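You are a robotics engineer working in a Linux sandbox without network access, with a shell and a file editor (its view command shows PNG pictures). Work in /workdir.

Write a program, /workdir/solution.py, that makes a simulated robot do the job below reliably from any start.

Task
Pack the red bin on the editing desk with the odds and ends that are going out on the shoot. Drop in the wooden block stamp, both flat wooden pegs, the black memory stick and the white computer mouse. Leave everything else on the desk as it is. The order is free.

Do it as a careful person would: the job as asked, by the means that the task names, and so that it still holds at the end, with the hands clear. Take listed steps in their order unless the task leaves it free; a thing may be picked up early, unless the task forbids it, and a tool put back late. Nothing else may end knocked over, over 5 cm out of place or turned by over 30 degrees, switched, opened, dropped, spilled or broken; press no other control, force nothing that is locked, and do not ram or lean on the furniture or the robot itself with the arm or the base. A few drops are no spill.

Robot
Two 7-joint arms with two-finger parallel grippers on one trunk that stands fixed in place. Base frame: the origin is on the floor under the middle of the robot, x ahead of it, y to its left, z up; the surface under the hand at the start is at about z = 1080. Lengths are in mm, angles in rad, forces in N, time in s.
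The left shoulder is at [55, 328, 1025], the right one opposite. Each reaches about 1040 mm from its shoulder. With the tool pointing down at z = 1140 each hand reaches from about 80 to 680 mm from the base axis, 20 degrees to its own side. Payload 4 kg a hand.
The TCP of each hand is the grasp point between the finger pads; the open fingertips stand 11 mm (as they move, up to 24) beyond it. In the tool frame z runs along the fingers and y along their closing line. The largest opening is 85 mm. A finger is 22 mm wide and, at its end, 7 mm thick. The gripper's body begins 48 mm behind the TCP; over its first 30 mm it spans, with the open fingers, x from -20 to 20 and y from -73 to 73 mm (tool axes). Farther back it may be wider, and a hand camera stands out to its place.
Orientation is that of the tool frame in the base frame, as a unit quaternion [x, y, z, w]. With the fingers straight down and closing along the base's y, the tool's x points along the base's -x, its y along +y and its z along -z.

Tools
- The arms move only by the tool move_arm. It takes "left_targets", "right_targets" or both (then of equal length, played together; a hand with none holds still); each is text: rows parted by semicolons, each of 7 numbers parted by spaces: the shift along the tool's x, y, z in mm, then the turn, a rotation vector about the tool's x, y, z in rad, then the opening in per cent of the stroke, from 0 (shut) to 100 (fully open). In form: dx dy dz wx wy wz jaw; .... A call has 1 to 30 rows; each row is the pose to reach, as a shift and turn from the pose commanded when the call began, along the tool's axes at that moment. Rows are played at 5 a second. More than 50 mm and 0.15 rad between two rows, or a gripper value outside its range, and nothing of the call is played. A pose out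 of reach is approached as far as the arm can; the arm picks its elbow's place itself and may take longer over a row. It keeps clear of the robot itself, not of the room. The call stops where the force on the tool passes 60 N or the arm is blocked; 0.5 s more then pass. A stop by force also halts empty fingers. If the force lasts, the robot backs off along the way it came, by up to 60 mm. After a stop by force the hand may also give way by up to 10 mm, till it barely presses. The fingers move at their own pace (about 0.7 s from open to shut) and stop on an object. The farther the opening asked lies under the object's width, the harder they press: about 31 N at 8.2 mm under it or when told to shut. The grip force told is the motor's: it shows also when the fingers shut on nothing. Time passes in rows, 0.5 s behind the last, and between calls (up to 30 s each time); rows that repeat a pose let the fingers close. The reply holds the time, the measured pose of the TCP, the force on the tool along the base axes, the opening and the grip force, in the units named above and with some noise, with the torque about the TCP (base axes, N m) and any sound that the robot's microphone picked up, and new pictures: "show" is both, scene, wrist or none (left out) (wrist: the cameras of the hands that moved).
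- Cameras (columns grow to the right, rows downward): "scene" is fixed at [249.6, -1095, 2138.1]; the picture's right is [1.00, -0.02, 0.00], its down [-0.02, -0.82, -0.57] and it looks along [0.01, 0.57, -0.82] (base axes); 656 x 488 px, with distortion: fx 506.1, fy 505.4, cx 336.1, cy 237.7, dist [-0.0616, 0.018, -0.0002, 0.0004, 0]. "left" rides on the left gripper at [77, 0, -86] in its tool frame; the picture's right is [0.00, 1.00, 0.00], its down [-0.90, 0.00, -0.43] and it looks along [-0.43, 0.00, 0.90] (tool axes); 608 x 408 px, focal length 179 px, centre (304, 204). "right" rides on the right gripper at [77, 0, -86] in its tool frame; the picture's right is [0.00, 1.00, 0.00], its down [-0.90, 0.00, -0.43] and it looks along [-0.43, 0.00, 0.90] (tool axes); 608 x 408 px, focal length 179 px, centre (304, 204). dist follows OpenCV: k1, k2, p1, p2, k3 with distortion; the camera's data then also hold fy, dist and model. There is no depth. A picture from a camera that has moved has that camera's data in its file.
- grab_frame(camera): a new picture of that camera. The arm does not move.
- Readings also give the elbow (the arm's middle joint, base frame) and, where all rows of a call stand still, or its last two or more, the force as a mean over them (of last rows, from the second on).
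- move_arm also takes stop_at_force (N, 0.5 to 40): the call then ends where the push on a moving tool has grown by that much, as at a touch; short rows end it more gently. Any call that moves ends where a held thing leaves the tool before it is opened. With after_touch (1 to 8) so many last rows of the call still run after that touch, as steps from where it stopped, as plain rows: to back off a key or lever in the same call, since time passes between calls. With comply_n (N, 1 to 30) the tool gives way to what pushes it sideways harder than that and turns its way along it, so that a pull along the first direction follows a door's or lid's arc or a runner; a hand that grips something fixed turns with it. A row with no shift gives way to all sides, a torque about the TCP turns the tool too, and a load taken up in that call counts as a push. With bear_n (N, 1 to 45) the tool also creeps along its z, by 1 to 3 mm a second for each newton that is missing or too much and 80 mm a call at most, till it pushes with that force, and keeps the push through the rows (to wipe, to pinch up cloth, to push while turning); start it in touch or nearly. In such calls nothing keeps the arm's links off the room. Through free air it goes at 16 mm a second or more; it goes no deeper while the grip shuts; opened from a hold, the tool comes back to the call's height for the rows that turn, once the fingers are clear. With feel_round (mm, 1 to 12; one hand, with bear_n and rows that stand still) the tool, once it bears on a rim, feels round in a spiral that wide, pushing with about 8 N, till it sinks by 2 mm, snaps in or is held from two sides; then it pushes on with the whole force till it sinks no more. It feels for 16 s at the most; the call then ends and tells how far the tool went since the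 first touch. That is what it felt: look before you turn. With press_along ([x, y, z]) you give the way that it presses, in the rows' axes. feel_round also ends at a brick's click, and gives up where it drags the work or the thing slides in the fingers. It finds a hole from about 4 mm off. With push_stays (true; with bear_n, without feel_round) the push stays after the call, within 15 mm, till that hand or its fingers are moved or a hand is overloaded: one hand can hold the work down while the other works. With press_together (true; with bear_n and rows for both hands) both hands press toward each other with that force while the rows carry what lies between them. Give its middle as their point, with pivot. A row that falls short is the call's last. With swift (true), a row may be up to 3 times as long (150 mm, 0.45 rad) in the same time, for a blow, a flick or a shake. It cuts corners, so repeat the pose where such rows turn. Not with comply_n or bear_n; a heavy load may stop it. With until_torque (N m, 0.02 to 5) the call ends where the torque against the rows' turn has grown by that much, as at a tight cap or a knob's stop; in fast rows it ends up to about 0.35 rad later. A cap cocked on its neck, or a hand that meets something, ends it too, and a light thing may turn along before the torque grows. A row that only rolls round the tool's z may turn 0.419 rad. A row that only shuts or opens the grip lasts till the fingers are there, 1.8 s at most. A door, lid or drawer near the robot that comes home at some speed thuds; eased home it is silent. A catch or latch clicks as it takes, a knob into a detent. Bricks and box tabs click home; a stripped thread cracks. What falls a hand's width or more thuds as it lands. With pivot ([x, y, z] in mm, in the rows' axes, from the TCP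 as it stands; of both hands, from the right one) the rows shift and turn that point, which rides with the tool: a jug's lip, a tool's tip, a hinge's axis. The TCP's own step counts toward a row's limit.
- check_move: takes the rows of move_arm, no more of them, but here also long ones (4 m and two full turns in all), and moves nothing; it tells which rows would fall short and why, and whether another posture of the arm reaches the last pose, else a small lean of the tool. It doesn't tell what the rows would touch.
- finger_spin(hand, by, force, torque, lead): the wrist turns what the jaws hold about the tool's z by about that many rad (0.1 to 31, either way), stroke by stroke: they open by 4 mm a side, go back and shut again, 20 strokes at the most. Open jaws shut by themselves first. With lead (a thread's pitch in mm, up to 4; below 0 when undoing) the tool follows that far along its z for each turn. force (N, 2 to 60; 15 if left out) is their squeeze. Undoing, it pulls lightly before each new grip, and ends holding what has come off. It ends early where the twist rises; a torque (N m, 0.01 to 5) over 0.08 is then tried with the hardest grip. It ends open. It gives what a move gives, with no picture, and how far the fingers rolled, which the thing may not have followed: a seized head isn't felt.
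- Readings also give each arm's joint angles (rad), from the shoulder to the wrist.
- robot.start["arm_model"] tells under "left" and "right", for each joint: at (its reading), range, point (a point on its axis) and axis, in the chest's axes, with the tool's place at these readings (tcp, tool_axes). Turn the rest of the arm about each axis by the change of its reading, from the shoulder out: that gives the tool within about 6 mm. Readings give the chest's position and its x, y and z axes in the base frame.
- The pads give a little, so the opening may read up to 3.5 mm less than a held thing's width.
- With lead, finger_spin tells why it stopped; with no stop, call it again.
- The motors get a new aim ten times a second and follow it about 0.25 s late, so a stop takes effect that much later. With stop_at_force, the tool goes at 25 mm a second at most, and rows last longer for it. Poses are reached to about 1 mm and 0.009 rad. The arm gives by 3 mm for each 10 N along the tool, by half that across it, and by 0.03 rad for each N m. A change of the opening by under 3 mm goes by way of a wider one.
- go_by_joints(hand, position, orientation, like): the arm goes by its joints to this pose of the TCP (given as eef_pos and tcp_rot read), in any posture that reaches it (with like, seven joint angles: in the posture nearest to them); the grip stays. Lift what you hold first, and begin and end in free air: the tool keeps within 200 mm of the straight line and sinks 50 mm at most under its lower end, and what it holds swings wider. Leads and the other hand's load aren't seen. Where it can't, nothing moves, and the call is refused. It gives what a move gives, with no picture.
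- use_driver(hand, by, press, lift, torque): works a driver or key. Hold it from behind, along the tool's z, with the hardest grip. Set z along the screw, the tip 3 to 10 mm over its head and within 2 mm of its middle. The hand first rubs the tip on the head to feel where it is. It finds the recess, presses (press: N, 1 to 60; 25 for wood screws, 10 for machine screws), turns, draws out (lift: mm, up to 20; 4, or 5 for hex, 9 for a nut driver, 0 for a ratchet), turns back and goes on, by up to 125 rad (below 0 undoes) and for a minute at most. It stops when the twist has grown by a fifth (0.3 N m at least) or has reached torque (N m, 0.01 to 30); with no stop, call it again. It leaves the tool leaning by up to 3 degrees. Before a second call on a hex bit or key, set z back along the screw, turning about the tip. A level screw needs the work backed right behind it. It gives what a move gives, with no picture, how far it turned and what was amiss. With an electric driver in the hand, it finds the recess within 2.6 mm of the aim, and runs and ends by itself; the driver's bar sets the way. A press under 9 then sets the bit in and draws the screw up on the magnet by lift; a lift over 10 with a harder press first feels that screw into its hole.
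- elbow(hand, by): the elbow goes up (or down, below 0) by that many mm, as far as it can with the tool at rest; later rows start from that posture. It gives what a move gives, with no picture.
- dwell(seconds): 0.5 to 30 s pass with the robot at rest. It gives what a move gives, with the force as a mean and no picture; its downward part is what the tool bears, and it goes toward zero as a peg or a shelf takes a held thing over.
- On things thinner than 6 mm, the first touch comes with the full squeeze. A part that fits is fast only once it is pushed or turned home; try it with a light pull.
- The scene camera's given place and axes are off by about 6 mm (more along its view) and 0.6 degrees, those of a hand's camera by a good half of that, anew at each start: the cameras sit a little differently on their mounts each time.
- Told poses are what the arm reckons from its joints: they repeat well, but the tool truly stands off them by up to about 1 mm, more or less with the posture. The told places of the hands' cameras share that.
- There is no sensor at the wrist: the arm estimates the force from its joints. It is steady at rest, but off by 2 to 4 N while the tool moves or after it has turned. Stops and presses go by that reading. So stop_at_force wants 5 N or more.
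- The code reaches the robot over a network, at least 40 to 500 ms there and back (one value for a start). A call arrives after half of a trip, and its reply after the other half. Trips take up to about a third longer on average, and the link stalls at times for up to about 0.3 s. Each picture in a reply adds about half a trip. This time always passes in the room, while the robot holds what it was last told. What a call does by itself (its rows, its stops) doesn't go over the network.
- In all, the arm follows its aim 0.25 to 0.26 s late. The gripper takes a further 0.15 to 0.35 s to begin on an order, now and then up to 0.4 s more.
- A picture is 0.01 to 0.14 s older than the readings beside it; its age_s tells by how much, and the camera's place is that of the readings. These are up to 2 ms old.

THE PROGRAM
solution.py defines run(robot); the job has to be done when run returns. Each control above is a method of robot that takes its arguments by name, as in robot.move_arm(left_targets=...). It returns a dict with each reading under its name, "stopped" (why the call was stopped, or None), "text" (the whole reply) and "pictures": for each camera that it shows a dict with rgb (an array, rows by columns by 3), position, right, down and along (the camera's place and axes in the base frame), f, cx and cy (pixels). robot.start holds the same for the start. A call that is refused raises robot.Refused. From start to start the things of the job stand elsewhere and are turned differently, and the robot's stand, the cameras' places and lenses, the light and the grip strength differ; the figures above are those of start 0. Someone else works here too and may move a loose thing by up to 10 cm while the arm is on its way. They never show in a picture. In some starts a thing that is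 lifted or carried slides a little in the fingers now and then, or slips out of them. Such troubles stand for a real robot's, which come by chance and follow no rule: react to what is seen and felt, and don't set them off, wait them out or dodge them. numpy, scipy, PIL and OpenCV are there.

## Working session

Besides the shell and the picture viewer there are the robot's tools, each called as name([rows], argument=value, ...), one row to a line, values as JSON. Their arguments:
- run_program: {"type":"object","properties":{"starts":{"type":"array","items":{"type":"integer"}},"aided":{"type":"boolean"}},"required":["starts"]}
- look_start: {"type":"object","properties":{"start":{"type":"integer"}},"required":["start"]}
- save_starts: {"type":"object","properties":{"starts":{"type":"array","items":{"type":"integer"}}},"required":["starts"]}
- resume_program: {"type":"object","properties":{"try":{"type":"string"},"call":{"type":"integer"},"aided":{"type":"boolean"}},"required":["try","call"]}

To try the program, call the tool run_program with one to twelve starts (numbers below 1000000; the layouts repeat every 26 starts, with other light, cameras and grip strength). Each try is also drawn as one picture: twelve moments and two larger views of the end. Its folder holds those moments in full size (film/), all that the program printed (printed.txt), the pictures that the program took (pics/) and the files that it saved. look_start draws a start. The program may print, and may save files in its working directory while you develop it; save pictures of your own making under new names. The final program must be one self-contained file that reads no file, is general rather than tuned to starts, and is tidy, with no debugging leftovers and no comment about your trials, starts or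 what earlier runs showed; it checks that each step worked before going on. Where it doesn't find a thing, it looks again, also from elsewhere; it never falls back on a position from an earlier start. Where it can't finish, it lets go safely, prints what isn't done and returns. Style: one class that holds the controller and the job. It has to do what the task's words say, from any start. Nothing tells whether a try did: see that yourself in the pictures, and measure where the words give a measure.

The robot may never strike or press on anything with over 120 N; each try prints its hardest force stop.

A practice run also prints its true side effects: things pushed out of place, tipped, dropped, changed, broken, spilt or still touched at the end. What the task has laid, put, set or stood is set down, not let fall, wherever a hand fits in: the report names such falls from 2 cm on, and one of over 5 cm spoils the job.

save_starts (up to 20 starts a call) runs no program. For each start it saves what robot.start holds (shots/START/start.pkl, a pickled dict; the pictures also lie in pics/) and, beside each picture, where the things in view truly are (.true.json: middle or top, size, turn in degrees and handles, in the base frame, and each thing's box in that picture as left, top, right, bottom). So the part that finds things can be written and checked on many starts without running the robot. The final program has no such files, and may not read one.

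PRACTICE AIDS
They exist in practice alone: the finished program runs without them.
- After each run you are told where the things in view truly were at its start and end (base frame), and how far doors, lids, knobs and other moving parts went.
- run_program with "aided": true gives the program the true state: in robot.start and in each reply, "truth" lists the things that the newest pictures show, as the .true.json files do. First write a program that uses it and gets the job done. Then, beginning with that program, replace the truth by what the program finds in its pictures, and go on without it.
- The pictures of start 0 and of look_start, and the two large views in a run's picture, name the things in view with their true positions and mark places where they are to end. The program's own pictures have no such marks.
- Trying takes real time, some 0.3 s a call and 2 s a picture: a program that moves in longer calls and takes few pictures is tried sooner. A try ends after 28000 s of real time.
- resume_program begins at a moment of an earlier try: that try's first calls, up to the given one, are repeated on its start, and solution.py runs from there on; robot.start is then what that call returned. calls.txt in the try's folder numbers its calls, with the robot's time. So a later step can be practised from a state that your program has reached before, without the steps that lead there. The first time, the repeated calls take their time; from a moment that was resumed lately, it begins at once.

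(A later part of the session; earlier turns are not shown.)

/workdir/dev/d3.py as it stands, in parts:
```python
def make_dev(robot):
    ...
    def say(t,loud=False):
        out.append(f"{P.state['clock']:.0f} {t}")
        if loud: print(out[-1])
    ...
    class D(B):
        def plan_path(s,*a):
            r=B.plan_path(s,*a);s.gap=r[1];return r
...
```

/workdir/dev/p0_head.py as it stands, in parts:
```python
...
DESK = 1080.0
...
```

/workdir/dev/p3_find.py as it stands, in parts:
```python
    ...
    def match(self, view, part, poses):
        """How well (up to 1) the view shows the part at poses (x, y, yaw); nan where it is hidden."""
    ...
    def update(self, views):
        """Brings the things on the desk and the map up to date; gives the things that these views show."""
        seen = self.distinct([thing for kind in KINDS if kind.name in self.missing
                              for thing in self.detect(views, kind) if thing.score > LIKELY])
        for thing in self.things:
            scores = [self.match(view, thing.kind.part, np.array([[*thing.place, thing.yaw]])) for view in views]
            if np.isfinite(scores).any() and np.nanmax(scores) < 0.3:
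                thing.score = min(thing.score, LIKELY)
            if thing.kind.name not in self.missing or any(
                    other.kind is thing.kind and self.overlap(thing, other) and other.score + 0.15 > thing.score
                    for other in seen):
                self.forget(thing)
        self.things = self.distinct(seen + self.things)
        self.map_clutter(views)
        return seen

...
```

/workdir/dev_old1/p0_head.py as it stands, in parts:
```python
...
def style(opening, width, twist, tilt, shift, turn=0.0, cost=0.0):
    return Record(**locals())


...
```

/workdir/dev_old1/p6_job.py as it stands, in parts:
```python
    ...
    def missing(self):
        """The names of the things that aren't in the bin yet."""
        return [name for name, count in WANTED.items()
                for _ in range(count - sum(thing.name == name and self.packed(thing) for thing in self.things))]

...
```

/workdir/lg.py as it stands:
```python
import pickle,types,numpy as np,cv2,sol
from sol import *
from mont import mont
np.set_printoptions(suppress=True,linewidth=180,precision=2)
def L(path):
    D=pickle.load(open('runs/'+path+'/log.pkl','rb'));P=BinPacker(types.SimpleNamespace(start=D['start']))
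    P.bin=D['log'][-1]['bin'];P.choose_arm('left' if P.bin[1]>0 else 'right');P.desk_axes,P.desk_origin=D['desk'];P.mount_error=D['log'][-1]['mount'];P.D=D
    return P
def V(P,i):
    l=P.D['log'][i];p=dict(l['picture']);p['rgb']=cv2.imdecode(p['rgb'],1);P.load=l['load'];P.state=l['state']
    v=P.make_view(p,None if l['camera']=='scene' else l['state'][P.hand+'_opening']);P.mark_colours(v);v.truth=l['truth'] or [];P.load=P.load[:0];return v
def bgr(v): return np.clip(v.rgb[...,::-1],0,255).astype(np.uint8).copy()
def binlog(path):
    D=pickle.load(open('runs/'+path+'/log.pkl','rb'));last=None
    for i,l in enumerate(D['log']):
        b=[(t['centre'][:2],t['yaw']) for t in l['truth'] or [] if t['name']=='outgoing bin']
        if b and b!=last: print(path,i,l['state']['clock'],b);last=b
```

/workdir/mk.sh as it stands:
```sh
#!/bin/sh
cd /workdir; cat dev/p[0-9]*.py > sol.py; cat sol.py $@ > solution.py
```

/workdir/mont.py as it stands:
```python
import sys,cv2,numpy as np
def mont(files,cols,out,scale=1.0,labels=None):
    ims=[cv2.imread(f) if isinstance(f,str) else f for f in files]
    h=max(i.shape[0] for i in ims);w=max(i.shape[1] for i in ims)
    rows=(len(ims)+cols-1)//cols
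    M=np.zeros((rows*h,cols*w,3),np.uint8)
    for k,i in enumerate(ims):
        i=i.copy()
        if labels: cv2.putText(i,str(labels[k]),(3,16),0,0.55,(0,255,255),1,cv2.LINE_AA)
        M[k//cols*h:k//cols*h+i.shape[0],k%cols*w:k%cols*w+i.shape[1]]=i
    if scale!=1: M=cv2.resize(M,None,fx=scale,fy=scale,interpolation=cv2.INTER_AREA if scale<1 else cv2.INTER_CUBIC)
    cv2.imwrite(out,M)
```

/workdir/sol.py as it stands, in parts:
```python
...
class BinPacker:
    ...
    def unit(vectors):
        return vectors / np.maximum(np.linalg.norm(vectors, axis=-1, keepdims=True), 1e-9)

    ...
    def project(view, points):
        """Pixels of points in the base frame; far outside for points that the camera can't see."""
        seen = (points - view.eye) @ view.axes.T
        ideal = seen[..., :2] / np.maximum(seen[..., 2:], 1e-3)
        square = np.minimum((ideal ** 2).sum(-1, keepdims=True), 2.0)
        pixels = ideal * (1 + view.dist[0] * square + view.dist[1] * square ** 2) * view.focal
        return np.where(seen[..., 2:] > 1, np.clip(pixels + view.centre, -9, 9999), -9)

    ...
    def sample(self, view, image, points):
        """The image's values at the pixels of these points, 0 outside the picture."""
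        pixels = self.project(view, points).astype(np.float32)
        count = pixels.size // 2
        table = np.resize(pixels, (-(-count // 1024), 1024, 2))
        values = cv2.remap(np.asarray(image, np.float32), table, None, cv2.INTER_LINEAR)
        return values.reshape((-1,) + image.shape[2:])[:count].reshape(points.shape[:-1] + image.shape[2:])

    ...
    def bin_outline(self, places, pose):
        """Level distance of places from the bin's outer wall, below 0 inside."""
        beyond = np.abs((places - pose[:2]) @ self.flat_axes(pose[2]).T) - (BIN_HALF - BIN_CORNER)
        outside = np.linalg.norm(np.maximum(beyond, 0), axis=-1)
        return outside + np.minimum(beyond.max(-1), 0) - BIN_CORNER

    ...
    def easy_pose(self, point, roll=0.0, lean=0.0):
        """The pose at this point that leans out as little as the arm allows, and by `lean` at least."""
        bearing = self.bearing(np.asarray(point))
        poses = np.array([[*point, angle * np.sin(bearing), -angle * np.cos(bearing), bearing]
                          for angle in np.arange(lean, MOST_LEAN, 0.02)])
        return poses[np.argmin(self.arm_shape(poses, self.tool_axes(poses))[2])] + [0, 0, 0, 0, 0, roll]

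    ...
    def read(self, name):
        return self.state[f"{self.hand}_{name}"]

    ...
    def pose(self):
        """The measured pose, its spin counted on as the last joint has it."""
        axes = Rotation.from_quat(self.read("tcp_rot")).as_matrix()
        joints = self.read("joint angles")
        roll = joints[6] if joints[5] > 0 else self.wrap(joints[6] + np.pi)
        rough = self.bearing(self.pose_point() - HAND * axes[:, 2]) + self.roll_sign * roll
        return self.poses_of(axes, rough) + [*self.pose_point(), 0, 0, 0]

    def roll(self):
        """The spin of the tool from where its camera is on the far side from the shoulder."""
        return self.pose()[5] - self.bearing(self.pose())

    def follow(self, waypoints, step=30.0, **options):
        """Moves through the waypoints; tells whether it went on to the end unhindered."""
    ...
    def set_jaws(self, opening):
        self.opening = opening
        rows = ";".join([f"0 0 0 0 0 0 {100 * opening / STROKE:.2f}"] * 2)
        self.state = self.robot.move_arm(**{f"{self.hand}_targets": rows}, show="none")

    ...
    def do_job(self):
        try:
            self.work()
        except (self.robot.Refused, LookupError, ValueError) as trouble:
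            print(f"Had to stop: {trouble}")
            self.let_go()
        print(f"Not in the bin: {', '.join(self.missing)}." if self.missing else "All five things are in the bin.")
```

run_program(starts=[13,11,39], aided=true)

```text
start 13: the program ran to its end; ended at 307 s after 123 calls; force stops 0; side effects: none; picture: runs/011_start13/film.png
truly, at the start (base frame, mm): archive stamp middle [160.0, 711.0, 1119.0], turned -68.0 degrees; outgoing bin middle [437.0, 406.0, 1150.0], turned 138.0 degrees; wooden peg middle [222.0, 495.0, 1083.0], turned 38.0 degrees; wooden peg middle [547.0, 106.0, 1083.0], turned -39.0 degrees; memory stick middle [280.0, 774.0, 1084.0], turned 94.0 degrees; computer mouse middle [708.0, 147.0, 1096.0], turned -30.0 degrees; wooden peg jaw middle [542.0, 110.0, 1090.0], turned to -0.0 degrees (shut 0.0, open 10.0); mouse mat middle [772.0, 133.0, 1081.0], turned -53.0 degrees; desk top middle [734.0, 455.0, 1057.0], slid to -0.0 (shut -140.0, open 60.0); memory stick middle [804.0, 452.0, 1084.0], turned -35.0 degrees; memory stick middle [870.0, 411.0, 1084.0], turned -55.0 degrees; charging lead small plug middle [972.0, 214.0, 1083.0], turned -111.0 degrees; chair left armrest middle [465.0, -35.0, 889.0], turned to -0.0 degrees (shut -18.0, open 18.0); mobile phone middle [904.0, -34.0, 1084.0], turned -49.0 degrees; charging lead wide plug middle [913.0, 407.0, 1084.0], turned 168.0 degrees; charging lead middle [980.0, 327.0, 1082.0]
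truly, at the end (base frame, mm): archive stamp middle [375.0, 448.0, 1123.0], turned -155.0 degrees; outgoing bin middle [437.0, 406.0, 1150.0], turned 138.0 degrees; wooden peg middle [467.0, 312.0, 1087.0], turned 4.0 degrees; wooden peg middle [432.0, 496.0, 1087.0], turned -17.0 degrees; memory stick middle [344.0, 394.0, 1088.0], turned 6.0 degrees; computer mouse middle [529.0, 413.0, 1097.0], turned -14.0 degrees; wooden peg jaw middle [425.0, 498.0, 1093.0], turned to -0.0 degrees (shut 0.0, open 10.0); wooden peg jaw middle [461.0, 311.0, 1093.0], turned to -0.0 degrees (shut 0.0, open 10.0); chair left armrest middle [465.0, -35.0, 889.0], turned to -0.0 degrees (shut -18.0, open 18.0); chair right armrest middle [772.0, -526.0, 889.0], turned to -0.0 degrees (shut -18.0, open 18.0); cue sheet page middle [650.0, 699.0, 1272.0], its own corners [[516.0, 677.0, 1254.0], [642.0, 563.0, 1257.0], [785.0, 722.0, 1275.0], [658.0, 835.0, 1275.0]], 100% lying open; chair seat middle [569.0, -313.0, 707.0], turned to 0.0 degrees (shut 0.0, open 360.0); travel mug lid middle [422.0, 816.0, 1262.0], turned -45.0 degrees
truly, parts that move: wooden peg jaw turns from 0 (shut) to 10 (open) degrees: -0 at the start, -0 to -0 on the way, -0 at the end; desk top slides from -140 (shut) to 60 (open) mm: -0 at the start, -0.3 to -0 on the way, -0.3 at the end; chair left armrest turns from -18 (shut) to 18 (open) degrees: -0 at the start, -0 to -0 on the way, -0 at the end; wooden peg jaw turns from 0 (shut) to 10 (open) degrees: -0 at the start, -0 to -0 on the way, -0 at the end; chair right armrest turns from -18 (shut) to 18 (open) degrees: -0 at the start, -0 to -0 on the way, -0 at the end; chair seat turns from 0 (shut) to 360 (open) degrees: 0 at the start, 0 to 0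 on the way, 0 at the end; wooden peg jaw turns from 0 (shut) to 10 (open) degrees: -0 at the start, -0 to -0 on the way, -0 at the end; edit monitor power key slides from 0 (shut) to 2 (open) mm: -0 at the start, -0 to -0 on the way, -0 at the end
256 examine stamp1@[619. 200.]/60 0.52
260 examine stamp0@[160. 714.]/105 0.52
All five things are in the bin.
pics 28

start 11: the program ran to its end; ended at 308 s after 114 calls; force stops 0; side effects: none; picture: runs/011_start11/film.png
truly, at the start (base frame, mm): archive stamp middle [333.0, 565.0, 1119.0], turned 95.0 degrees; outgoing bin middle [468.0, 368.0, 1150.0], turned 138.0 degrees; wooden peg middle [341.0, 653.0, 1083.0], turned 143.0 degrees; wooden peg middle [605.0, 221.0, 1083.0], turned 17.0 degrees; memory stick middle [107.0, 660.0, 1084.0], turned -66.0 degrees; computer mouse middle [743.0, 111.0, 1096.0], turned -30.0 degrees; earbud middle [247.0, 772.0, 1085.0], turned 23.0 degrees; keyboard page up key middle [37.0, 753.0, 1091.0], slid to -0.0 (shut 0.0, open 2.0); wooden peg jaw middle [346.0, 649.0, 1090.0], turned to -0.0 degrees (shut 0.0, open 10.0); keyboard right key middle [-21.0, 695.0, 1091.0], slid to -0.0 (shut 0.0, open 2.0); keyboard up key middle [-21.0, 724.0, 1091.0], slid to -0.0 (shut 0.0, open 2.0); water bottle middle [58.0, 837.0, 1181.0], turned -45.0 degrees; keyboard clear key middle [-7.0, 768.0, 1091.0], slid to -0.0 (shut 0.0, open 2.0); earphone cord middle [231.0, 898.0, 1082.0]; travel mug middle [457.0, 780.0, 1165.0], turned -45.0 degrees; editing keyboard middle [-103.0, 845.0, 1085.0], turned -45.0 degrees
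truly, at the end (base frame, mm): archive stamp middle [476.0, 280.0, 1123.0], turned 91.0 degrees; outgoing bin middle [468.0, 368.0, 1150.0], turned 138.0 degrees; wooden peg middle [374.0, 368.0, 1087.0], turned 178.0 degrees; wooden peg middle [508.0, 451.0, 1087.0], turned 70.0 degrees; memory stick middle [448.0, 460.0, 1088.0], turned -50.0 degrees; computer mouse middle [562.0, 371.0, 1097.0], turned 2.0 degrees; wooden peg jaw middle [381.0, 368.0, 1093.0], turned to -0.0 degrees (shut 0.0, open 10.0); wooden peg jaw middle [506.0, 444.0, 1093.0], turned to -0.0 degrees (shut 0.0, open 10.0); chair left armrest middle [501.0, -70.0, 889.0], turned to -0.0 degrees (shut -18.0, open 18.0); travel mug lid middle [457.0, 780.0, 1262.0], turned -45.0 degrees; chair seat middle [605.0, -349.0, 707.0], turned to 0.0 degrees (shut 0.0, open 360.0); cue sheet page middle [685.0, 663.0, 1272.0], its own corners [[552.0, 642.0, 1254.0], [678.0, 528.0, 1257.0], [820.0, 686.0, 1275.0], [694.0, 800.0, 1275.0]], 100% lying open
truly, parts that move: keyboard page up key slides from 0 (shut) to 2 (open) mm: -0 at the start, -0 to -0 on the way, -0 at the end; wooden peg jaw turns from 0 (shut) to 10 (open) degrees: -0 at the start, -0 to -0 on the way, -0 at the end; keyboard right key slides from 0 (shut) to 2 (open) mm: -0 at the start, -0 to -0 on the way, -0 at the end; keyboard up key slides from 0 (shut) to 2 (open) mm: -0 at the start, -0 to -0 on the way, -0 at the end; keyboard clear key slides from 0 (shut) to 2 (open) mm: -0 at the start, -0 to -0 on the way, -0 at the end; wooden peg jaw turns from 0 (shut) to 10 (open) degrees: -0 at the start, -0 to -0 on the way, -0 at the end; chair left armrest turns from -18 (shut) to 18 (open) degrees: -0 at the start, -0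 to -0 on the way, -0 at the end; wooden peg jaw turns from 0 (shut) to 10 (open) degrees: -0 at the start, -0 to -0 on the way, -0 at the end
All five things are in the bin.
pics 26

start 39: the program ran to its end; ended at 291 s after 114 calls; force stops 0; side effects: none; picture: runs/011_start39/film.png
truly, at the start (base frame, mm): archive stamp middle [160.0, 711.0, 1119.0], turned -68.0 degrees; outgoing bin middle [437.0, 406.0, 1150.0], turned 138.0 degrees; wooden peg middle [547.0, 106.0, 1083.0], turned -39.0 degrees; memory stick middle [280.0, 774.0, 1084.0], turned 94.0 degrees; computer mouse middle [708.0, 147.0, 1096.0], turned -30.0 degrees; wooden peg jaw middle [542.0, 110.0, 1090.0], turned to -0.0 degrees (shut 0.0, open 10.0); mouse mat middle [772.0, 133.0, 1081.0], turned -53.0 degrees; desk top middle [734.0, 455.0, 1057.0], slid to -0.0 (shut -140.0, open 60.0); memory stick middle [804.0, 452.0, 1084.0], turned -35.0 degrees; memory stick middle [870.0, 411.0, 1084.0], turned -55.0 degrees; chair left armrest middle [465.0, -35.0, 889.0], turned to -0.0 degrees (shut -18.0, open 18.0); mobile phone middle [904.0, -34.0, 1084.0], turned -49.0 degrees; charging lead wide plug middle [913.0, 407.0, 1084.0], turned 168.0 degrees; charging lead middle [980.0, 327.0, 1082.0]; chair right armrest middle [772.0, -526.0, 889.0], turned to -0.0 degrees (shut -18.0, open 18.0); phone stand middle [788.0, 578.0, 1140.0], turned -65.0 degrees
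truly, at the end (base frame, mm): archive stamp middle [395.0, 360.0, 1123.0], turned -129.0 degrees; outgoing bin middle [437.0, 406.0, 1150.0], turned 138.0 degrees; wooden peg middle [449.0, 317.0, 1087.0], turned 5.0 degrees; wooden peg middle [433.0, 494.0, 1087.0], turned -11.0 degrees; memory stick middle [349.0, 408.0, 1088.0], turned -2.0 degrees; computer mouse middle [531.0, 408.0, 1097.0], turned 5.0 degrees; wooden peg jaw middle [442.0, 316.0, 1093.0], turned to -0.0 degrees (shut 0.0, open 10.0); wooden peg jaw middle [427.0, 495.0, 1093.0], turned to -0.0 degrees (shut 0.0, open 10.0); chair left armrest middle [465.0, -35.0, 889.0], turned to -0.0 degrees (shut -18.0, open 18.0); chair right armrest middle [772.0, -526.0, 889.0], turned to -0.0 degrees (shut -18.0, open 18.0); chair seat middle [569.0, -313.0, 707.0], turned to 0.0 degrees (shut 0.0, open 360.0); cue sheet page middle [650.0, 699.0, 1272.0], its own corners [[516.0, 677.0, 1254.0], [642.0, 563.0, 1257.0], [785.0, 722.0, 1275.0], [658.0, 835.0, 1275.0]], 100% lying open; travel mug lid middle [422.0, 816.0, 1262.0], turned -45.0 degrees
truly, parts that move: wooden peg jaw turns from 0 (shut) to 10 (open) degrees: -0 at the start, -0 to -0 on the way, -0 at the end; desk top slides from -140 (shut) to 60 (open) mm: -0 at the start, -0.3 to -0 on the way, -0.3 at the end; chair left armrest turns from -18 (shut) to 18 (open) degrees: -0 at the start, -0 to -0 on the way, -0 at the end; chair right armrest turns from -18 (shut) to 18 (open) degrees: -0 at the start, -0 to -0 on the way, -0 at the end; chair seat turns from 0 (shut) to 360 (open) degrees: 0 at the start, 0 to 0 on the way, 0 at the end; wooden peg jaw turns from 0 (shut) to 10 (open) degrees: -0 at the start, -0 to -0 on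 the way, -0 at the end; wooden peg jaw turns from 0 (shut) to 10 (open) degrees: -0 at the start, -0 to -0 on the way, -0 at the end; edit monitor power key slides from 0 (shut) to 2 (open) mm: -0 at the start, -0 to -0 on the way, -0 at the end
5 travel [ 394.2   392.54 1340.      0.06   -0.29    2.38] gap 25 False
247 examine stamp0@[159. 710.]/115 0.52
All five things are in the bin.
pics 27
```

```bash
cd /workdir && head -3 runs/011_start39/trace.txt; head -8 runs/011_start39/calls.txt | cut -c1-150; grep -h covered runs/011*/trace.txt | tr '\n' ';'; echo; grep -h ' bin ' runs/011*/trace.txt | sed 's/.*by//' | tr '\n' ' '; echo; grep -v 'travel\|pic\| bin ' runs/011_start13/trace.txt | cut -c1-220
```

```text
5 travel [ 394.2   392.54 1340.      0.06   -0.29    2.38] gap 25 False miss [107.2  200.84  38.7    0.06   0.62   0.25] elbow off 296 [1.937, 0.649, 2.347, 1.564, -0.646, 1.107, -2.339]
pic 0
13 bin [436.3  402.19  -0.72] by 4.7
1 1.8 s move_arm
2 4.7 s move_arm
3 12.8 s go_by_joints
4 13.0 s grab_frame
5 13.8 s grab_frame
6 19.8 s move_arm
7 20.0 s grab_frame
8 24.3 s move_arm
63 covered 0 of 0;106 covered 2828 of 2836;153 covered 1112 of 4008;202 covered 868 of 4876;251 covered 5824 of 10672;308 covered 1096 of 11784;75 covered 0 of 0;121 covered 740 of 748;167 covered 5532 of 6272;211 covered 1176 of 7484;256 covered 1108 of 8624;306 covered 2548 of 11244;60 covered 0 of 0;108 covered 800 of 804;156 covered 5556 of 6384;200 covered 1052 of 7492;247 covered 1104 of 8544;291 covered 2276 of 10816;
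 8.3  4.5  1.0  0.4  0.7  0.4  0.4  0.7  0.8  1.4  1.5  9.1  6.2  0.5  3.4  3.4  0.8  1.0  1.5  1.0  0.5  0.2  0.3  0.2  4.7  3.3  0.6  1.7  1.6  0.5  0.4  0.8  0.9  0.3  0.5  0.3  0.7 
60 seen mouse4@[707. 146.]/149 0.94 stick3@[280. 767.]/94 0.94 peg2@[221. 495.]/38 0.83 stamp0@[159. 710.]/115 0.76 peg2@[549. 104.]/145 0.67 peg2@[224. 449.]/131 0.57 | 
75 covered 0 of 0
75 grip stick3@[280. 767.]/94 0.94 o46 [ 0.4   0.    0.   -0.    0.28  0.39] gap 25 cost 0.0
83 seen stick3@[281. 767.]/94 0.94 stamp0@[160. 714.]/105 0.53 | mouse4@[707. 146.]/149 0.94 peg2@[221. 495.]/38 0.83 peg2@[549. 104.]/145 0.67 peg2@[224. 449.]/131 0.57
83 aim stick3@[280. 767.]/94 0.94 True gap 25
91 touch -3.8 opening 46.4
93 close stick3@[281. 767.]/94 0.94 True 18.0
101 setting stick3@[338. 393.]/6 0.00 gap [21.06]
112 touch -0.8 opening 18.0
121 covered 740 of 748
121 grip mouse4@[707. 146.]/149 0.94 o85 [ 0.67  0.09  0.46  0.01 -0.65  0.42] gap 21 cost 0.7
128 seen mouse4@[708. 146.]/149 0.97 stamp1@[619. 200.]/60 0.52 | peg2@[221. 495.]/38 0.83 peg2@[549. 104.]/145 0.67 peg2@[224. 449.]/131 0.57 stamp0@[160. 714.]/105 0.53
128 aim mouse4@[707. 146.]/149 0.94 True gap 21
136 touch -6.0 opening 85.6
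139 close mouse4@[708. 146.]/149 0.97 True 59.5
147 setting mouse4@[530. 415.]/171 0.00 gap [21.43]
158 touch -3.1 opening 59.5
167 covered 5532 of 6272
167 grip peg2@[221. 495.]/38 0.83 o40 [ 0.18 -0.27  0.23 -0.06 -0.52  0.6 ] gap 19 cost 1.3
173 seen peg2@[220. 492.]/38 0.93 peg2@[230. 442.]/122 0.56 | peg2@[549. 104.]/145 0.67 stamp1@[619. 200.]/60 0.52 stamp0@[160. 714.]/105 0.52
173 aim peg2@[221. 495.]/38 0.83 True gap 19
180 touch -3.1 opening 39.6
183 close peg2@[220. 492.]/38 0.93 True 10.0
191 setting peg2@[464. 312.]/4 0.00 gap [21.51]
201 touch 0.4 opening 10.0
211 covered 1176 of 7484
211 grip peg2@[549. 104.]/145 0.67 o40 [ 0.67  0.    0.08  0.   -0.04  0.78] gap 25 cost 0.0
217 seen peg2@[548. 105.]/138 0.85 | peg2@[230. 442.]/122 0.56 stamp1@[619. 200.]/60 0.52 stamp0@[160. 714.]/105 0.52
217 aim peg2@[549. 104.]/145 0.67 True gap 25
224 touch -3.3 opening 39.6
227 close peg2@[548. 105.]/138 0.85 True 10.0
236 setting peg2@[432. 496.]/165 0.00 gap [24.86]
246 touch -0.6 opening 10.0
256 covered 1108 of 8624
256 examine stamp1@[619. 200.]/60 0.52
260 seen  | stamp0@[160. 714.]/105 0.52
260 examine stamp0@[160. 714.]/105 0.52
269 seen stamp0@[159. 710.]/110 1.07 | 
269 grip stamp0@[159. 710.]/110 1.07 o62 [ 0.35 -0.58 -0.    0.    0.    0.44] gap 50 cost 0.0
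272 seen stamp0@[159. 709.]/100 0.80 | 
272 aim stamp0@[159. 710.]/110 1.07 True gap 50
277 touch 0.2 opening 62.4
279 close stamp0@[159. 709.]/100 0.80 True 31.2
286 setting stamp0@[373. 448.]/13 0.00 gap [21.76]
296 touch 0.2 opening 31.2
306 covered 2548 of 11244
```

```bash
cd /workdir && python3 - <<'E'
def sub(f,a,b,n=1):
    s=open(f).read();assert s.count(a)==n,(f,a,s.count(a));open(f,'w').write(s.replace(a,b))
p='/workdir/dev/p3_find.py'
sub(p,'''            scores = [self.match(view, thing.kind.part, np.array([[*thing.place, thing.yaw]])) for view in views]
''','''            scores = [self.match(view, thing.kind.part, np.array([[*thing.place, thing.yaw]])) for view in views
                      if np.linalg.norm(view.eye[:2] - thing.place) < 0.6 * (view.eye[2] - DESK)]
''')
E
cat > dev/r2.py <<'E'


def run(robot):
    # dev only: lets each thing fall once on its way to the bin
    P,save=make_dev(robot);rng=np.random.default_rng(int(abs(robot.start['left_eef_pos'][0])*10));done=[]
    carry=P.carry
    def slip(grip,taken,release):
        n=grip.thing.kind.name
        if done.count(n)<(2 if n=='stamp' else P.missing.count(n) if not done.count(n) else 1):
            done.append(n)
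            goal=P.easy_pose([*(P.bin[:2]+110*P.unit(P.shoulder[:2]-P.bin[:2])),DESK+220],np.clip(P.roll(),-1.5,1.5),lean=.35)
            w,_=P.plan_path(P.pose(),goal,28);w=np.vstack([P.pose(),w]);f=rng.uniform(0.2,3.0);k=int(f)
            P.follow([*w[1:k+1],w[k]+(f-k)*(w[k+1]-w[k])]);P.set_jaws(min(grip.style.width+12,85));P.set_jaws(0.)
            P.say(f"DROP {n} at {P.pose()[:3].round()} outline {P.bin_outline(P.pose()[:2],P.bin):.0f}",True)
        return carry(grip,taken,release)
    P.carry=slip
    try: P.do_job()
    finally: save()
E
./mk.sh dev/d3.py dev/r2.py
```

```text
(no output)
```

run_program(starts=[1,2,3,4], aided=true)

```text
start 1: the program ran to its end; ended at 458 s after 187 calls; force stops 0; side effects: none; picture: runs/012_start1/film.png
truly, at the start (base frame, mm): archive stamp middle [660.0, -449.0, 1119.0], turned -104.0 degrees; outgoing bin middle [445.0, -523.0, 1150.0], turned 133.0 degrees; wooden peg middle [496.0, -282.0, 1083.0], turned -67.0 degrees; memory stick middle [602.0, -235.0, 1084.0], turned -169.0 degrees; computer mouse middle [147.0, -778.0, 1096.0], turned -120.0 degrees; wooden peg jaw middle [493.0, -276.0, 1090.0], turned to -0.0 degrees (shut 0.0, open 10.0); keyboard right key middle [730.0, -15.0, 1091.0], slid to -0.0 (shut 0.0, open 2.0); earbud middle [808.0, -283.0, 1085.0], turned -67.0 degrees; keyboard page down key middle [774.0, -58.0, 1091.0], slid to -0.0 (shut 0.0, open 2.0); keyboard down key middle [745.0, 0.0, 1091.0], slid to -0.0 (shut 0.0, open 2.0); keyboard up key middle [760.0, -14.0, 1091.0], slid to -0.0 (shut 0.0, open 2.0); mixer channel seven pan knob middle [486.0, 433.0, 810.0], turned to -0.0 degrees (shut -135.0, open 135.0); mixer channel six pan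 knob middle [467.0, 452.0, 810.0], turned to -0.0 degrees (shut -135.0, open 135.0); mixer channel eight pan knob middle [506.0, 413.0, 810.0], turned to -0.0 degrees (shut -135.0, open 135.0); mixer channel five pan knob middle [448.0, 472.0, 810.0], turned to -0.0 degrees (shut -135.0, open 135.0); mixer channel eight fader middle [448.0, 356.0, 782.0], slid to 30.0 (shut 0.0, open 60.0)
truly, at the end (base frame, mm): archive stamp middle [610.0, -268.0, 1095.0], turned -87.0 degrees; outgoing bin middle [445.0, -523.0, 1150.0], turned 133.0 degrees; wooden peg middle [324.0, -541.0, 1089.0], turned 144.0 degrees; memory stick middle [443.0, -641.0, 1088.0], turned 92.0 degrees; computer mouse middle [441.0, -445.0, 1097.0], turned -44.0 degrees; earbud middle [808.0, -283.0, 1085.0], turned -67.0 degrees; keyboard page up key middle [788.0, -73.0, 1091.0], slid to -0.0 (shut 0.0, open 2.0); keyboard page down key middle [774.0, -58.0, 1091.0], slid to -0.0 (shut 0.0, open 2.0); keyboard right key middle [730.0, -15.0, 1091.0], slid to -0.0 (shut 0.0, open 2.0); travel mug lid middle [816.0, -492.0, 1262.0], turned -135.0 degrees; travel mug middle [816.0, -492.0, 1165.0], turned -135.0 degrees; keyboard home key middle [803.0, -58.0, 1091.0], slid to -0.0 (shut 0.0, open 2.0); keyboard end key middle [789.0, -43.0, 1091.0], slid to -0.0 (shut 0.0, open 2.0); keyboard up key middle [760.0, -14.0, 1091.0], slid to -0.0 (shut 0.0, open 2.0); keyboard down key middle [745.0, 0.0, 1091.0], slid to -0.0 (shut 0.0, open 2.0); water bottle middle [872.0, -94.0, 1181.0], turned -135.0 degrees
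truly, parts that move: wooden peg jaw turns from 0 (shut) to 10 (open) degrees: -0 at the start, -0 to -0 on the way, -0 at the end; keyboard right key slides from 0 (shut) to 2 (open) mm: -0 at the start, -0 to -0 on the way, -0 at the end; keyboard page down key slides from 0 (shut) to 2 (open) mm: -0 at the start, -0 to -0 on the way, -0 at the end; keyboard down key slides from 0 (shut) to 2 (open) mm: -0 at the start, -0 to -0 on the way, -0 at the end; keyboard up key slides from 0 (shut) to 2 (open) mm: -0 at the start, -0 to -0 on the way, -0 at the end; mixer channel seven pan knob turns from -135 (shut) to 135 (open) degrees: -0 at the start, -0 to -0 on the way, -0 at the end; mixer channel six pan knob turns from -135 (shut) to 135 (open) degrees: -0 at the start, -0 to -0 on the way, -0 at the end; mixer channel eight pan knob turns from -135 (shut) to 135 (open) degrees: -0 at the start, -0 to -0 on the way, -0 at the end
92 DROP stick at [ 532. -366. 1282.] outline 21
126 DROP mouse at [ 186. -694. 1216.] outline 157
200 DROP peg at [ 311. -567. 1286.] outline -21
273 DROP stamp at [ 525. -376. 1320.] outline 8
375 aim stamp0@[ 605. -284.]/10 0.68 False gap -9
398 aim stamp0@[ 600. -265.]/20 0.85 False gap 1
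413 aim stamp0@[ 654. -276.]/65 0.65 False gap 13
433 aim stamp0@[ 608. -274.]/165 0.87 False gap -9
451 aim stamp0@[ 602. -273.]/165 0.94 False gap -4
451 examine stamp0@[ 492. -310.]/150 0.52
455 examine stamp0@[ 583. -276.]/30 0.60
458 search desk
458 search desk
Not in the bin: stamp.
pics 49

start 2: the program ran to its end; ended at 518 s after 224 calls; force stops 0; side effects: none; picture: runs/012_start2/film.png
truly, at the start (base frame, mm): archive stamp middle [218.0, 761.0, 1119.0], turned -94.0 degrees; outgoing bin middle [495.0, 453.0, 1150.0], turned -45.0 degrees; wooden peg middle [213.0, 623.0, 1083.0], turned 2.0 degrees; wooden peg middle [549.0, 209.0, 1083.0], turned -5.0 degrees; memory stick middle [339.0, 879.0, 1084.0], turned 150.0 degrees; computer mouse middle [743.0, 182.0, 1096.0], turned -30.0 degrees; wooden peg jaw middle [543.0, 209.0, 1090.0], turned to -0.0 degrees (shut 0.0, open 10.0); chair left armrest middle [501.0, 0.0, 889.0], turned to -0.0 degrees (shut -18.0, open 18.0); wooden peg jaw middle [206.0, 623.0, 1090.0], turned to -0.0 degrees (shut 0.0, open 10.0); chair right armrest middle [808.0, -491.0, 889.0], turned to -0.0 degrees (shut -18.0, open 18.0); chair seat middle [605.0, -278.0, 707.0], turned to 0.0 degrees (shut 0.0, open 360.0)
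truly, at the end (base frame, mm): archive stamp middle [323.0, 691.0, 1095.0], turned -90.0 degrees; outgoing bin middle [495.0, 452.0, 1150.0], turned -45.0 degrees; wooden peg middle [394.0, 466.0, 1087.0], turned 166.0 degrees; wooden peg middle [481.0, 545.0, 1087.0], turned -14.0 degrees; memory stick middle [572.0, 462.0, 1093.0], turned 170.0 degrees; computer mouse middle [476.0, 311.0, 1096.0], turned 152.0 degrees; earbud middle [247.0, 843.0, 1085.0], turned 23.0 degrees; bottle cap middle [58.0, 907.0, 1280.0], turned -45.0 degrees; travel mug lid middle [457.0, 851.0, 1262.0], turned -45.0 degrees; water bottle middle [58.0, 907.0, 1181.0], turned -45.0 degrees; keyboard page up key middle [37.0, 824.0, 1091.0], slid to -0.0 (shut 0.0, open 2.0); keyboard page down key middle [23.0, 809.0, 1091.0], slid to -0.0 (shut 0.0, open 2.0); keyboard home key middle [23.0, 839.0, 1091.0], slid to -0.0 (shut 0.0, open 2.0); travel mug middle [457.0, 851.0, 1165.0], turned -45.0 degrees; keyboard end key middle [8.0, 824.0, 1091.0], slid to -0.0 (shut 0.0, open 2.0); keyboard right key middle [-21.0, 766.0, 1091.0], slid to -0.0 (shut 0.0, open 2.0)
truly, parts that move: wooden peg jaw turns from 0 (shut) to 10 (open) degrees: -0 at the start, -0 to -0 on the way, -0 at the end; chair left armrest turns from -18 (shut) to 18 (open) degrees: -0 at the start, -0 to -0 on the way, -0 at the end; wooden peg jaw turns from 0 (shut) to 10 (open) degrees: -0 at the start, -0 to -0 on the way, -0 at the end; chair right armrest turns from -18 (shut) to 18 (open) degrees: -0 at the start, -0 to -0 on the way, -0 at the end; chair seat turns from 0 (shut) to 360 (open) degrees: 0 at the start, 0 to 0 on the way, 0 at the end; wooden peg jaw turns from 0 (shut) to 10 (open) degrees: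 -0 at the start, -0 to -0 on the way, -0 at the end; desk top slides from -140 (shut) to 60 (open) mm: -0 at the start, -0.4 to -0 on the way, -0.4 at the end; edit monitor power key slides from 0 (shut) to 2 (open) mm: -0 at the start, -0 to -0 on the way, -0 at the end
81 DROP peg at [ 293.  570. 1246.] outline 77
161 DROP mouse at [ 532.  315. 1302.] outline -28
185 aim peg2@[549. 207.]/176 0.79 False gap 13
215 DROP stick at [ 399.  655. 1242.] outline 63
257 DROP stamp at [ 256.  656. 1224.] outline 165
328 aim stick3@[306. 783.]/174 0.75 False gap 8
430 covered 320 of 7076
430 examine stamp0@[355. 694.]/30 0.52
450 aim stamp0@[351. 698.]/40 0.66 False gap -10
476 aim stamp0@[330. 698.]/165 0.72 False gap 52
476 examine stamp1@[342. 689.]/0 0.57
479 examine stamp0@[328. 678.]/0 0.56
482 examine stamp0@[325. 676.]/10 0.53
484 examine stamp0@[246. 782.]/130 0.52
487 search desk
518 search desk
Not in the bin: stamp.
pics 70

start 3: the program ran to its end; ended at 1435 s after 329 calls; force stops 0; side effects: none; picture: runs/012_start3/film.png
truly, at the start (base frame, mm): archive stamp middle [274.0, 760.0, 1119.0], turned -101.0 degrees; outgoing bin middle [474.0, 514.0, 1150.0], turned 143.0 degrees; wooden peg middle [110.0, 785.0, 1083.0], turned 149.0 degrees; wooden peg middle [549.0, 141.0, 1083.0], turned -90.0 degrees; memory stick middle [175.0, 730.0, 1084.0], turned 3.0 degrees; computer mouse middle [672.0, 182.0, 1096.0], turned -30.0 degrees; wooden peg jaw middle [116.0, 781.0, 1090.0], turned to -0.0 degrees (shut 0.0, open 10.0); earbud middle [177.0, 843.0, 1085.0], turned 23.0 degrees; keyboard page up key middle [-33.0, 824.0, 1091.0], slid to -0.0 (shut 0.0, open 2.0); keyboard page down key middle [-48.0, 809.0, 1091.0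], slid to -0.0 (shut 0.0, open 2.0); keyboard home key middle [-48.0, 839.0, 1091.0], slid to -0.0 (shut 0.0, open 2.0); keyboard right key middle [-91.0, 766.0, 1091.0], slid to -0.0 (shut 0.0, open 2.0); keyboard end key middle [-63.0, 824.0, 1091.0], slid to -0.0 (shut 0.0, open 2.0); travel mug middle [386.0, 851.0, 1165.0], turned -45.0 degrees; keyboard up key middle [-92.0, 795.0, 1091.0], slid to -0.0 (shut 0.0, open 2.0); keyboard down key middle [-106.0, 781.0, 1091.0], slid to -0.0 (shut 0.0, open 2.0)
truly, at the end (base frame, mm): archive stamp middle [240.0, 678.0, 1095.0], turned -115.0 degrees; outgoing bin middle [474.0, 514.0, 1150.0], turned 143.0 degrees; wooden peg middle [519.0, 496.0, 1087.0], turned -67.0 degrees; computer mouse middle [672.0, 182.0, 1096.0], turned -30.0 degrees; chair right armrest middle [737.0, -491.0, 889.0], turned to -0.0 degrees (shut -18.0, open 18.0); chair left armrest middle [430.0, 0.0, 889.0], turned to -0.0 degrees (shut -18.0, open 18.0); chair seat middle [534.0, -278.0, 707.0], turned to 0.0 degrees (shut 0.0, open 360.0)
truly, parts that move: wooden peg jaw turns from 0 (shut) to 10 (open) degrees: -0 at the start, -0 to -0 on the way, -0 at the end; keyboard page up key slides from 0 (shut) to 2 (open) mm: -0 at the start, -0 to -0 on the way, -0 at the end; keyboard page down key slides from 0 (shut) to 2 (open) mm: -0 at the start, -0 to -0 on the way, -0 at the end; keyboard home key slides from 0 (shut) to 2 (open) mm: -0 at the start, -0 to -0 on the way, -0 at the end; keyboard right key slides from 0 (shut) to 2 (open) mm: -0 at the start, -0 to -0 on the way, -0 at the end; keyboard end key slides from 0 (shut) to 2 (open) mm: -0 at the start, -0 to -0 on the way, -0 at the end; keyboard up key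 slides from 0 (shut) to 2 (open) mm: -0 at the start, -0 to -0 on the way, -0 at the end; keyboard down key slides from 0 (shut) to 2 (open) mm: -0 at the start, -0 to -0 on the way, -0 at the end
vel [ -16.77  923.64 1330.      0.57    0.07    1.7 ] gap 4 False
1344 examine stamp0@[259. 701.]/130 0.52
1348 travel [ 258.6   701.05 1330.      0.31   -0.17    1.08] gap 2 False
1348 search desk
1348 travel [ 642.23   98.61 1400.     -0.31   -0.77   -0.83] gap -24 False
1353 travel [ 489.77  216.05 1280.     -0.09   -0.34    0.13] gap 0 False
1356 travel [ 623.63  330.9  1400.      0.     -0.71   -0.22] gap -14 False
1358 travel [ 394.87  403.08 1340.      0.07   -0.34    0.53] gap 12 False
1361 travel [ 291.3   690.8  1380.      0.36   -0.23    1.07] gap 5 False
1365 travel [ 178.43  725.19 1360.      0.35   -0.11    1.64] gap 4 False
1368 travel [  74.73  710.38 1360.      0.37   -0.01    1.11] gap 3 False
1371 travel [ 217.27  585.34 1360.      0.32   -0.19    0.96] gap -0 False
1374 travel [ 620.91  502.79 1400.      0.22   -0.72    0.3 ] gap -16 False
1377 travel [ 445.66  690.75 1300.      0.24   -0.26    0.54] gap 3 False
1380 travel [ 272.04  599.69 1380.      0.32   -0.25    1.03] gap 5 False
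1383 travel [ 358.47  360.98 1340.      0.04   -0.35   -0.3 ] gap 12 False
1386 travel [ 589.97  327.6  1400.     -0.     -0.65    0.  ] gap -12 False
1388 travel [   9.08  967.76 1340.      0.69    0.06    1.79] gap 2 False
1388 travel [ 665.3   121.64 1400.     -0.28   -0.8    -0.42] gap -25 False
1388 search desk
1388 travel [ 614.72   91.26 1400.     -0.31   -0.73   -0.69] gap -22 False
1396 travel [ 536.85  282.95 1280.     -0.03   -0.35    0.18] gap -8 False
1398 travel [ 612.05  327.13 1400.     -0.     -0.69    0.17] gap -13 False
1401 travel [ 398.52  474.26 1280.      0.14   -0.32    0.65] gap 11 False
1405 travel [ 337.92  609.03 1360.      0.26   -0.26    1.22] gap 5 False
1408 travel [ 137.15  743.5  1360.      0.36   -0.07    1.86] gap 4 False
1411 travel [  55.18  772.48 1360.      0.39    0.      2.08] gap 2 False
1415 travel [ 195.04  597.74 1360.      0.33   -0.17    0.92] gap -1 False
1418 travel [ 611.62  512.76 1400.      0.24   -0.71    0.47] gap -15 False
1420 travel [ 438.17  698.78 1300.      0.24   -0.25    0.97] gap 4 False
1424 travel [ 266.64  585.3  1380.      0.32   -0.26    1.33] gap 5 False
1426 travel [ 359.51  348.68 1380.      0.03   -0.43    0.5 ] gap 12 False
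1429 travel [ 602.8   336.08 1400.      0.01   -0.67    0.27] gap -11 False
1433 travel [   9.08  967.76 1360.      0.75    0.06    1.95] gap 3 False
1433 travel [ 665.3   121.64 1400.     -0.28   -0.8    -0.72] gap -25 False
Not in the bin: stamp, mouse.
pics 93

start 4: the program ran to its end; ended at 701 s after 294 calls; force stops 0; side effects: none; picture: runs/012_start4/film.png
truly, at the start (base frame, mm): archive stamp middle [62.0, 651.0, 1119.0], turned -133.0 degrees; outgoing bin middle [498.0, 494.0, 1150.0], turned -44.0 degrees; wooden peg middle [268.0, 712.0, 1083.0], turned 10.0 degrees; wooden peg middle [646.0, 28.0, 1083.0], turned 138.0 degrees; memory stick middle [146.0, 593.0, 1084.0], turned 2.0 degrees; computer mouse middle [708.0, 147.0, 1096.0], turned -30.0 degrees; keyboard page down key middle [-12.0, 774.0, 1091.0], slid to -0.0 (shut 0.0, open 2.0); keyboard page up key middle [2.0, 788.0, 1091.0], slid to -0.0 (shut 0.0, open 2.0); keyboard right key middle [-56.0, 730.0, 1091.0], slid to -0.0 (shut 0.0, open 2.0); keyboard end key middle [-27.0, 789.0, 1091.0], slid to -0.0 (shut 0.0, open 2.0); keyboard up key middle [-56.0, 760.0, 1091.0], slid to -0.0 (shut 0.0, open 2.0); keyboard home key middle [-13.0, 803.0, 1091.0], slid to -0.0 (shut 0.0, open 2.0); keyboard clear key middle [-42.0, 804.0, 1091.0], slid to -0.0 (shut 0.0, open 2.0); keyboard insert key middle [-28.0, 818.0, 1091.0], slid to -0.0 (shut 0.0, open 2.0); wooden peg jaw middle [261.0, 711.0, 1090.0], turned to -0.0 degrees (shut 0.0, open 10.0); water bottle middle [23.0, 872.0, 1181.0], turned -45.0 degrees
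truly, at the end (base frame, mm): archive stamp middle [282.0, 561.0, 1101.0], turned 163.0 degrees; outgoing bin middle [498.0, 493.0, 1150.0], turned -44.0 degrees; wooden peg middle [397.0, 484.0, 1093.0], turned -175.0 degrees; wooden peg middle [495.0, 604.0, 1087.0], turned -97.0 degrees; memory stick middle [273.0, 583.0, 1089.0], turned 167.0 degrees; computer mouse middle [592.0, 496.0, 1096.0], turned 2.0 degrees; wooden peg jaw middle [404.0, 485.0, 1086.0], turned to -0.0 degrees (shut 0.0, open 10.0); mouse mat middle [772.0, 133.0, 1081.0], turned -53.0 degrees; chair left armrest middle [465.0, -35.0, 889.0], turned to -0.0 degrees (shut -18.0, open 18.0); chair right armrest middle [772.0, -526.0, 889.0], turned to -0.0 degrees (shut -18.0, open 18.0); wooden peg jaw middle [496.0, 611.0, 1093.0], turned to -0.0 degrees (shut 0.0, open 10.0); desk top middle [734.0, 455.0, 1056.0], slid to -0.4 (shut -140.0, open 60.0); chair seat middle [569.0, -313.0, 707.0], turned to 0.0 degrees (shut 0.0, open 360.0)
truly, parts that move: keyboard page down key slides from 0 (shut) to 2 (open) mm: -0 at the start, -0 to -0 on the way, -0 at the end; keyboard page up key slides from 0 (shut) to 2 (open) mm: -0 at the start, -0 to -0 on the way, -0 at the end; keyboard right key slides from 0 (shut) to 2 (open) mm: -0 at the start, -0 to -0 on the way, -0 at the end; keyboard end key slides from 0 (shut) to 2 (open) mm: -0 at the start, -0 to -0 on the way, -0 at the end; keyboard up key slides from 0 (shut) to 2 (open) mm: -0 at the start, -0 to -0 on the way, -0 at the end; keyboard home key slides from 0 (shut) to 2 (open) mm: -0 at the start, -0 to -0 on the way, -0 at the end; keyboard clear key slides from 0 (shut) to 2 (open) mm: -0 at the start, -0 to -0 on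 the way, -0 at the end; keyboard insert key slides from 0 (shut) to 2 (open) mm: -0 at the start, -0 to -0 on the way, -0 at the end
82 DROP peg at [ 306.  602. 1251.] outline 64
123 DROP stick at [ 301.  547. 1274.] outline 28
260 DROP mouse at [ 597.  196. 1220.] outline 129
340 aim stick3@[279. 558.]/174 0.70 False gap 13
362 aim stick3@[275. 560.]/169 0.79 False gap 20
384 DROP stamp at [ 282.  598. 1284.] outline 79
440 aim stamp0@[304. 563.]/90 0.72 False gap -20
470 aim stamp0@[283. 547.]/50 0.75 False gap 22
470 examine stick3@[299. 554.]/95 0.52
502 aim stamp0@[287. 550.]/70 0.65 False gap 17
502 examine stick3@[ 60. 599.]/106 0.52
509 search desk
592 examine stamp0@[298. 565.]/5 0.52
601 examine stamp0@[ 84. 901.]/65 0.52
607 search desk
696 examine stamp0@[425. 220.]/140 0.56
Not in the bin: stamp, stick.
pics 103
```

```bash
cd /workdir
cat > t_crop2.py <<'E'
from lg import *
import sys
def crops(path,name,lo=0,zmax=1112,n=6,size=110,scale=200):
    P=L(path);out=[]
    for i in range(lo,len(P.D['log'])):
        l=P.D['log'][i]
        T=[t for t in l['truth'] or [] if t['name']==name and t['centre'][2]<zmax and P.bin_outline(np.array(t['centre'][:2]),P.bin)>0]
        if not T or l['camera']=='scene': continue
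        v=V(P,i);c=np.array(T[0]['centre']);d=np.linalg.norm(c-v.eye)
        px=P.project(v,c)
        if not P.sample(v,v.clear,c[None])[0]>.9: continue
        r=size*v.focal[0]/((c-v.eye)@v.axes[2])
        M=np.array([[scale/2/r,0,scale/2-px[0]*scale/2/r],[0,scale/2/r,scale/2-px[1]*scale/2/r]])
        out.append((d,i,cv2.warpAffine(bgr(v),M,(scale,scale),flags=cv2.INTER_CUBIC),T[0]))
    out.sort(key=lambda o:o[0]);return out[:n]
if __name__=='__main__':
    ims=[];lab=[]
    for p in sys.argv[2:]:
        o=crops(p,sys.argv[1],size=80)
        print(p,o[0][3])
        for d,i,im,t in o: ims.append(im);lab.append(f"{p[4:]} {i} d{d:.0f}")
    mont(ims,6,'v/a.png',labels=lab)
E
python3 t_crop2.py 'archive stamp' 012_start1 012_start2 012_start3 012_start4; grep -n False runs/012_start3/trace.txt | head -3 | cut -c1-220
```

```text
012_start1 {'name': 'archive stamp', 'centre': [610.0, -268.0, 1095.0], 'size': [62.0, 32.0, 78.0], 'yaw': -87.0, 'tilt': 89, 'foot_top_z': [1079.0, 1112.0], 'handles': [[588.0, -269.0, 1096.0]]}
012_start2 {'name': 'archive stamp', 'centre': [323.0, 691.0, 1095.0], 'size': [62.0, 32.0, 78.0], 'yaw': -90.0, 'tilt': 89, 'foot_top_z': [1079.0, 1112.0], 'handles': [[345.0, 691.0, 1096.0]]}
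012_start3 {'name': 'archive stamp', 'centre': [240.0, 678.0, 1095.0], 'size': [62.0, 32.0, 78.0], 'yaw': -115.0, 'tilt': 89, 'foot_top_z': [1079.0, 1112.0], 'handles': [[221.0, 687.0, 1096.0]]}
012_start4 {'name': 'archive stamp', 'centre': [282.0, 561.0, 1101.0], 'size': [62.0, 32.0, 78.0], 'yaw': 163.0, 'tilt': 107, 'foot_top_z': [1070.0, 1132.0], 'handles': [[277.0, 541.0, 1095.0]]}
140:404 aim peg2@[551. 139.]/91 0.69 False gap -9
180:739 aim mouse4@[674. 181.]/151 0.90 False gap -36
185:798 travel [ 674.8   181.6  1400.     -0.19   -0.81   -0.06] gap -27 False miss [ 65.6   36.9  207.3    0.25   0.02   2.63] elbow off 105 [-2.115, -0.253, -1.765, 1.669, -1.094, 0.958, -1.85]
```

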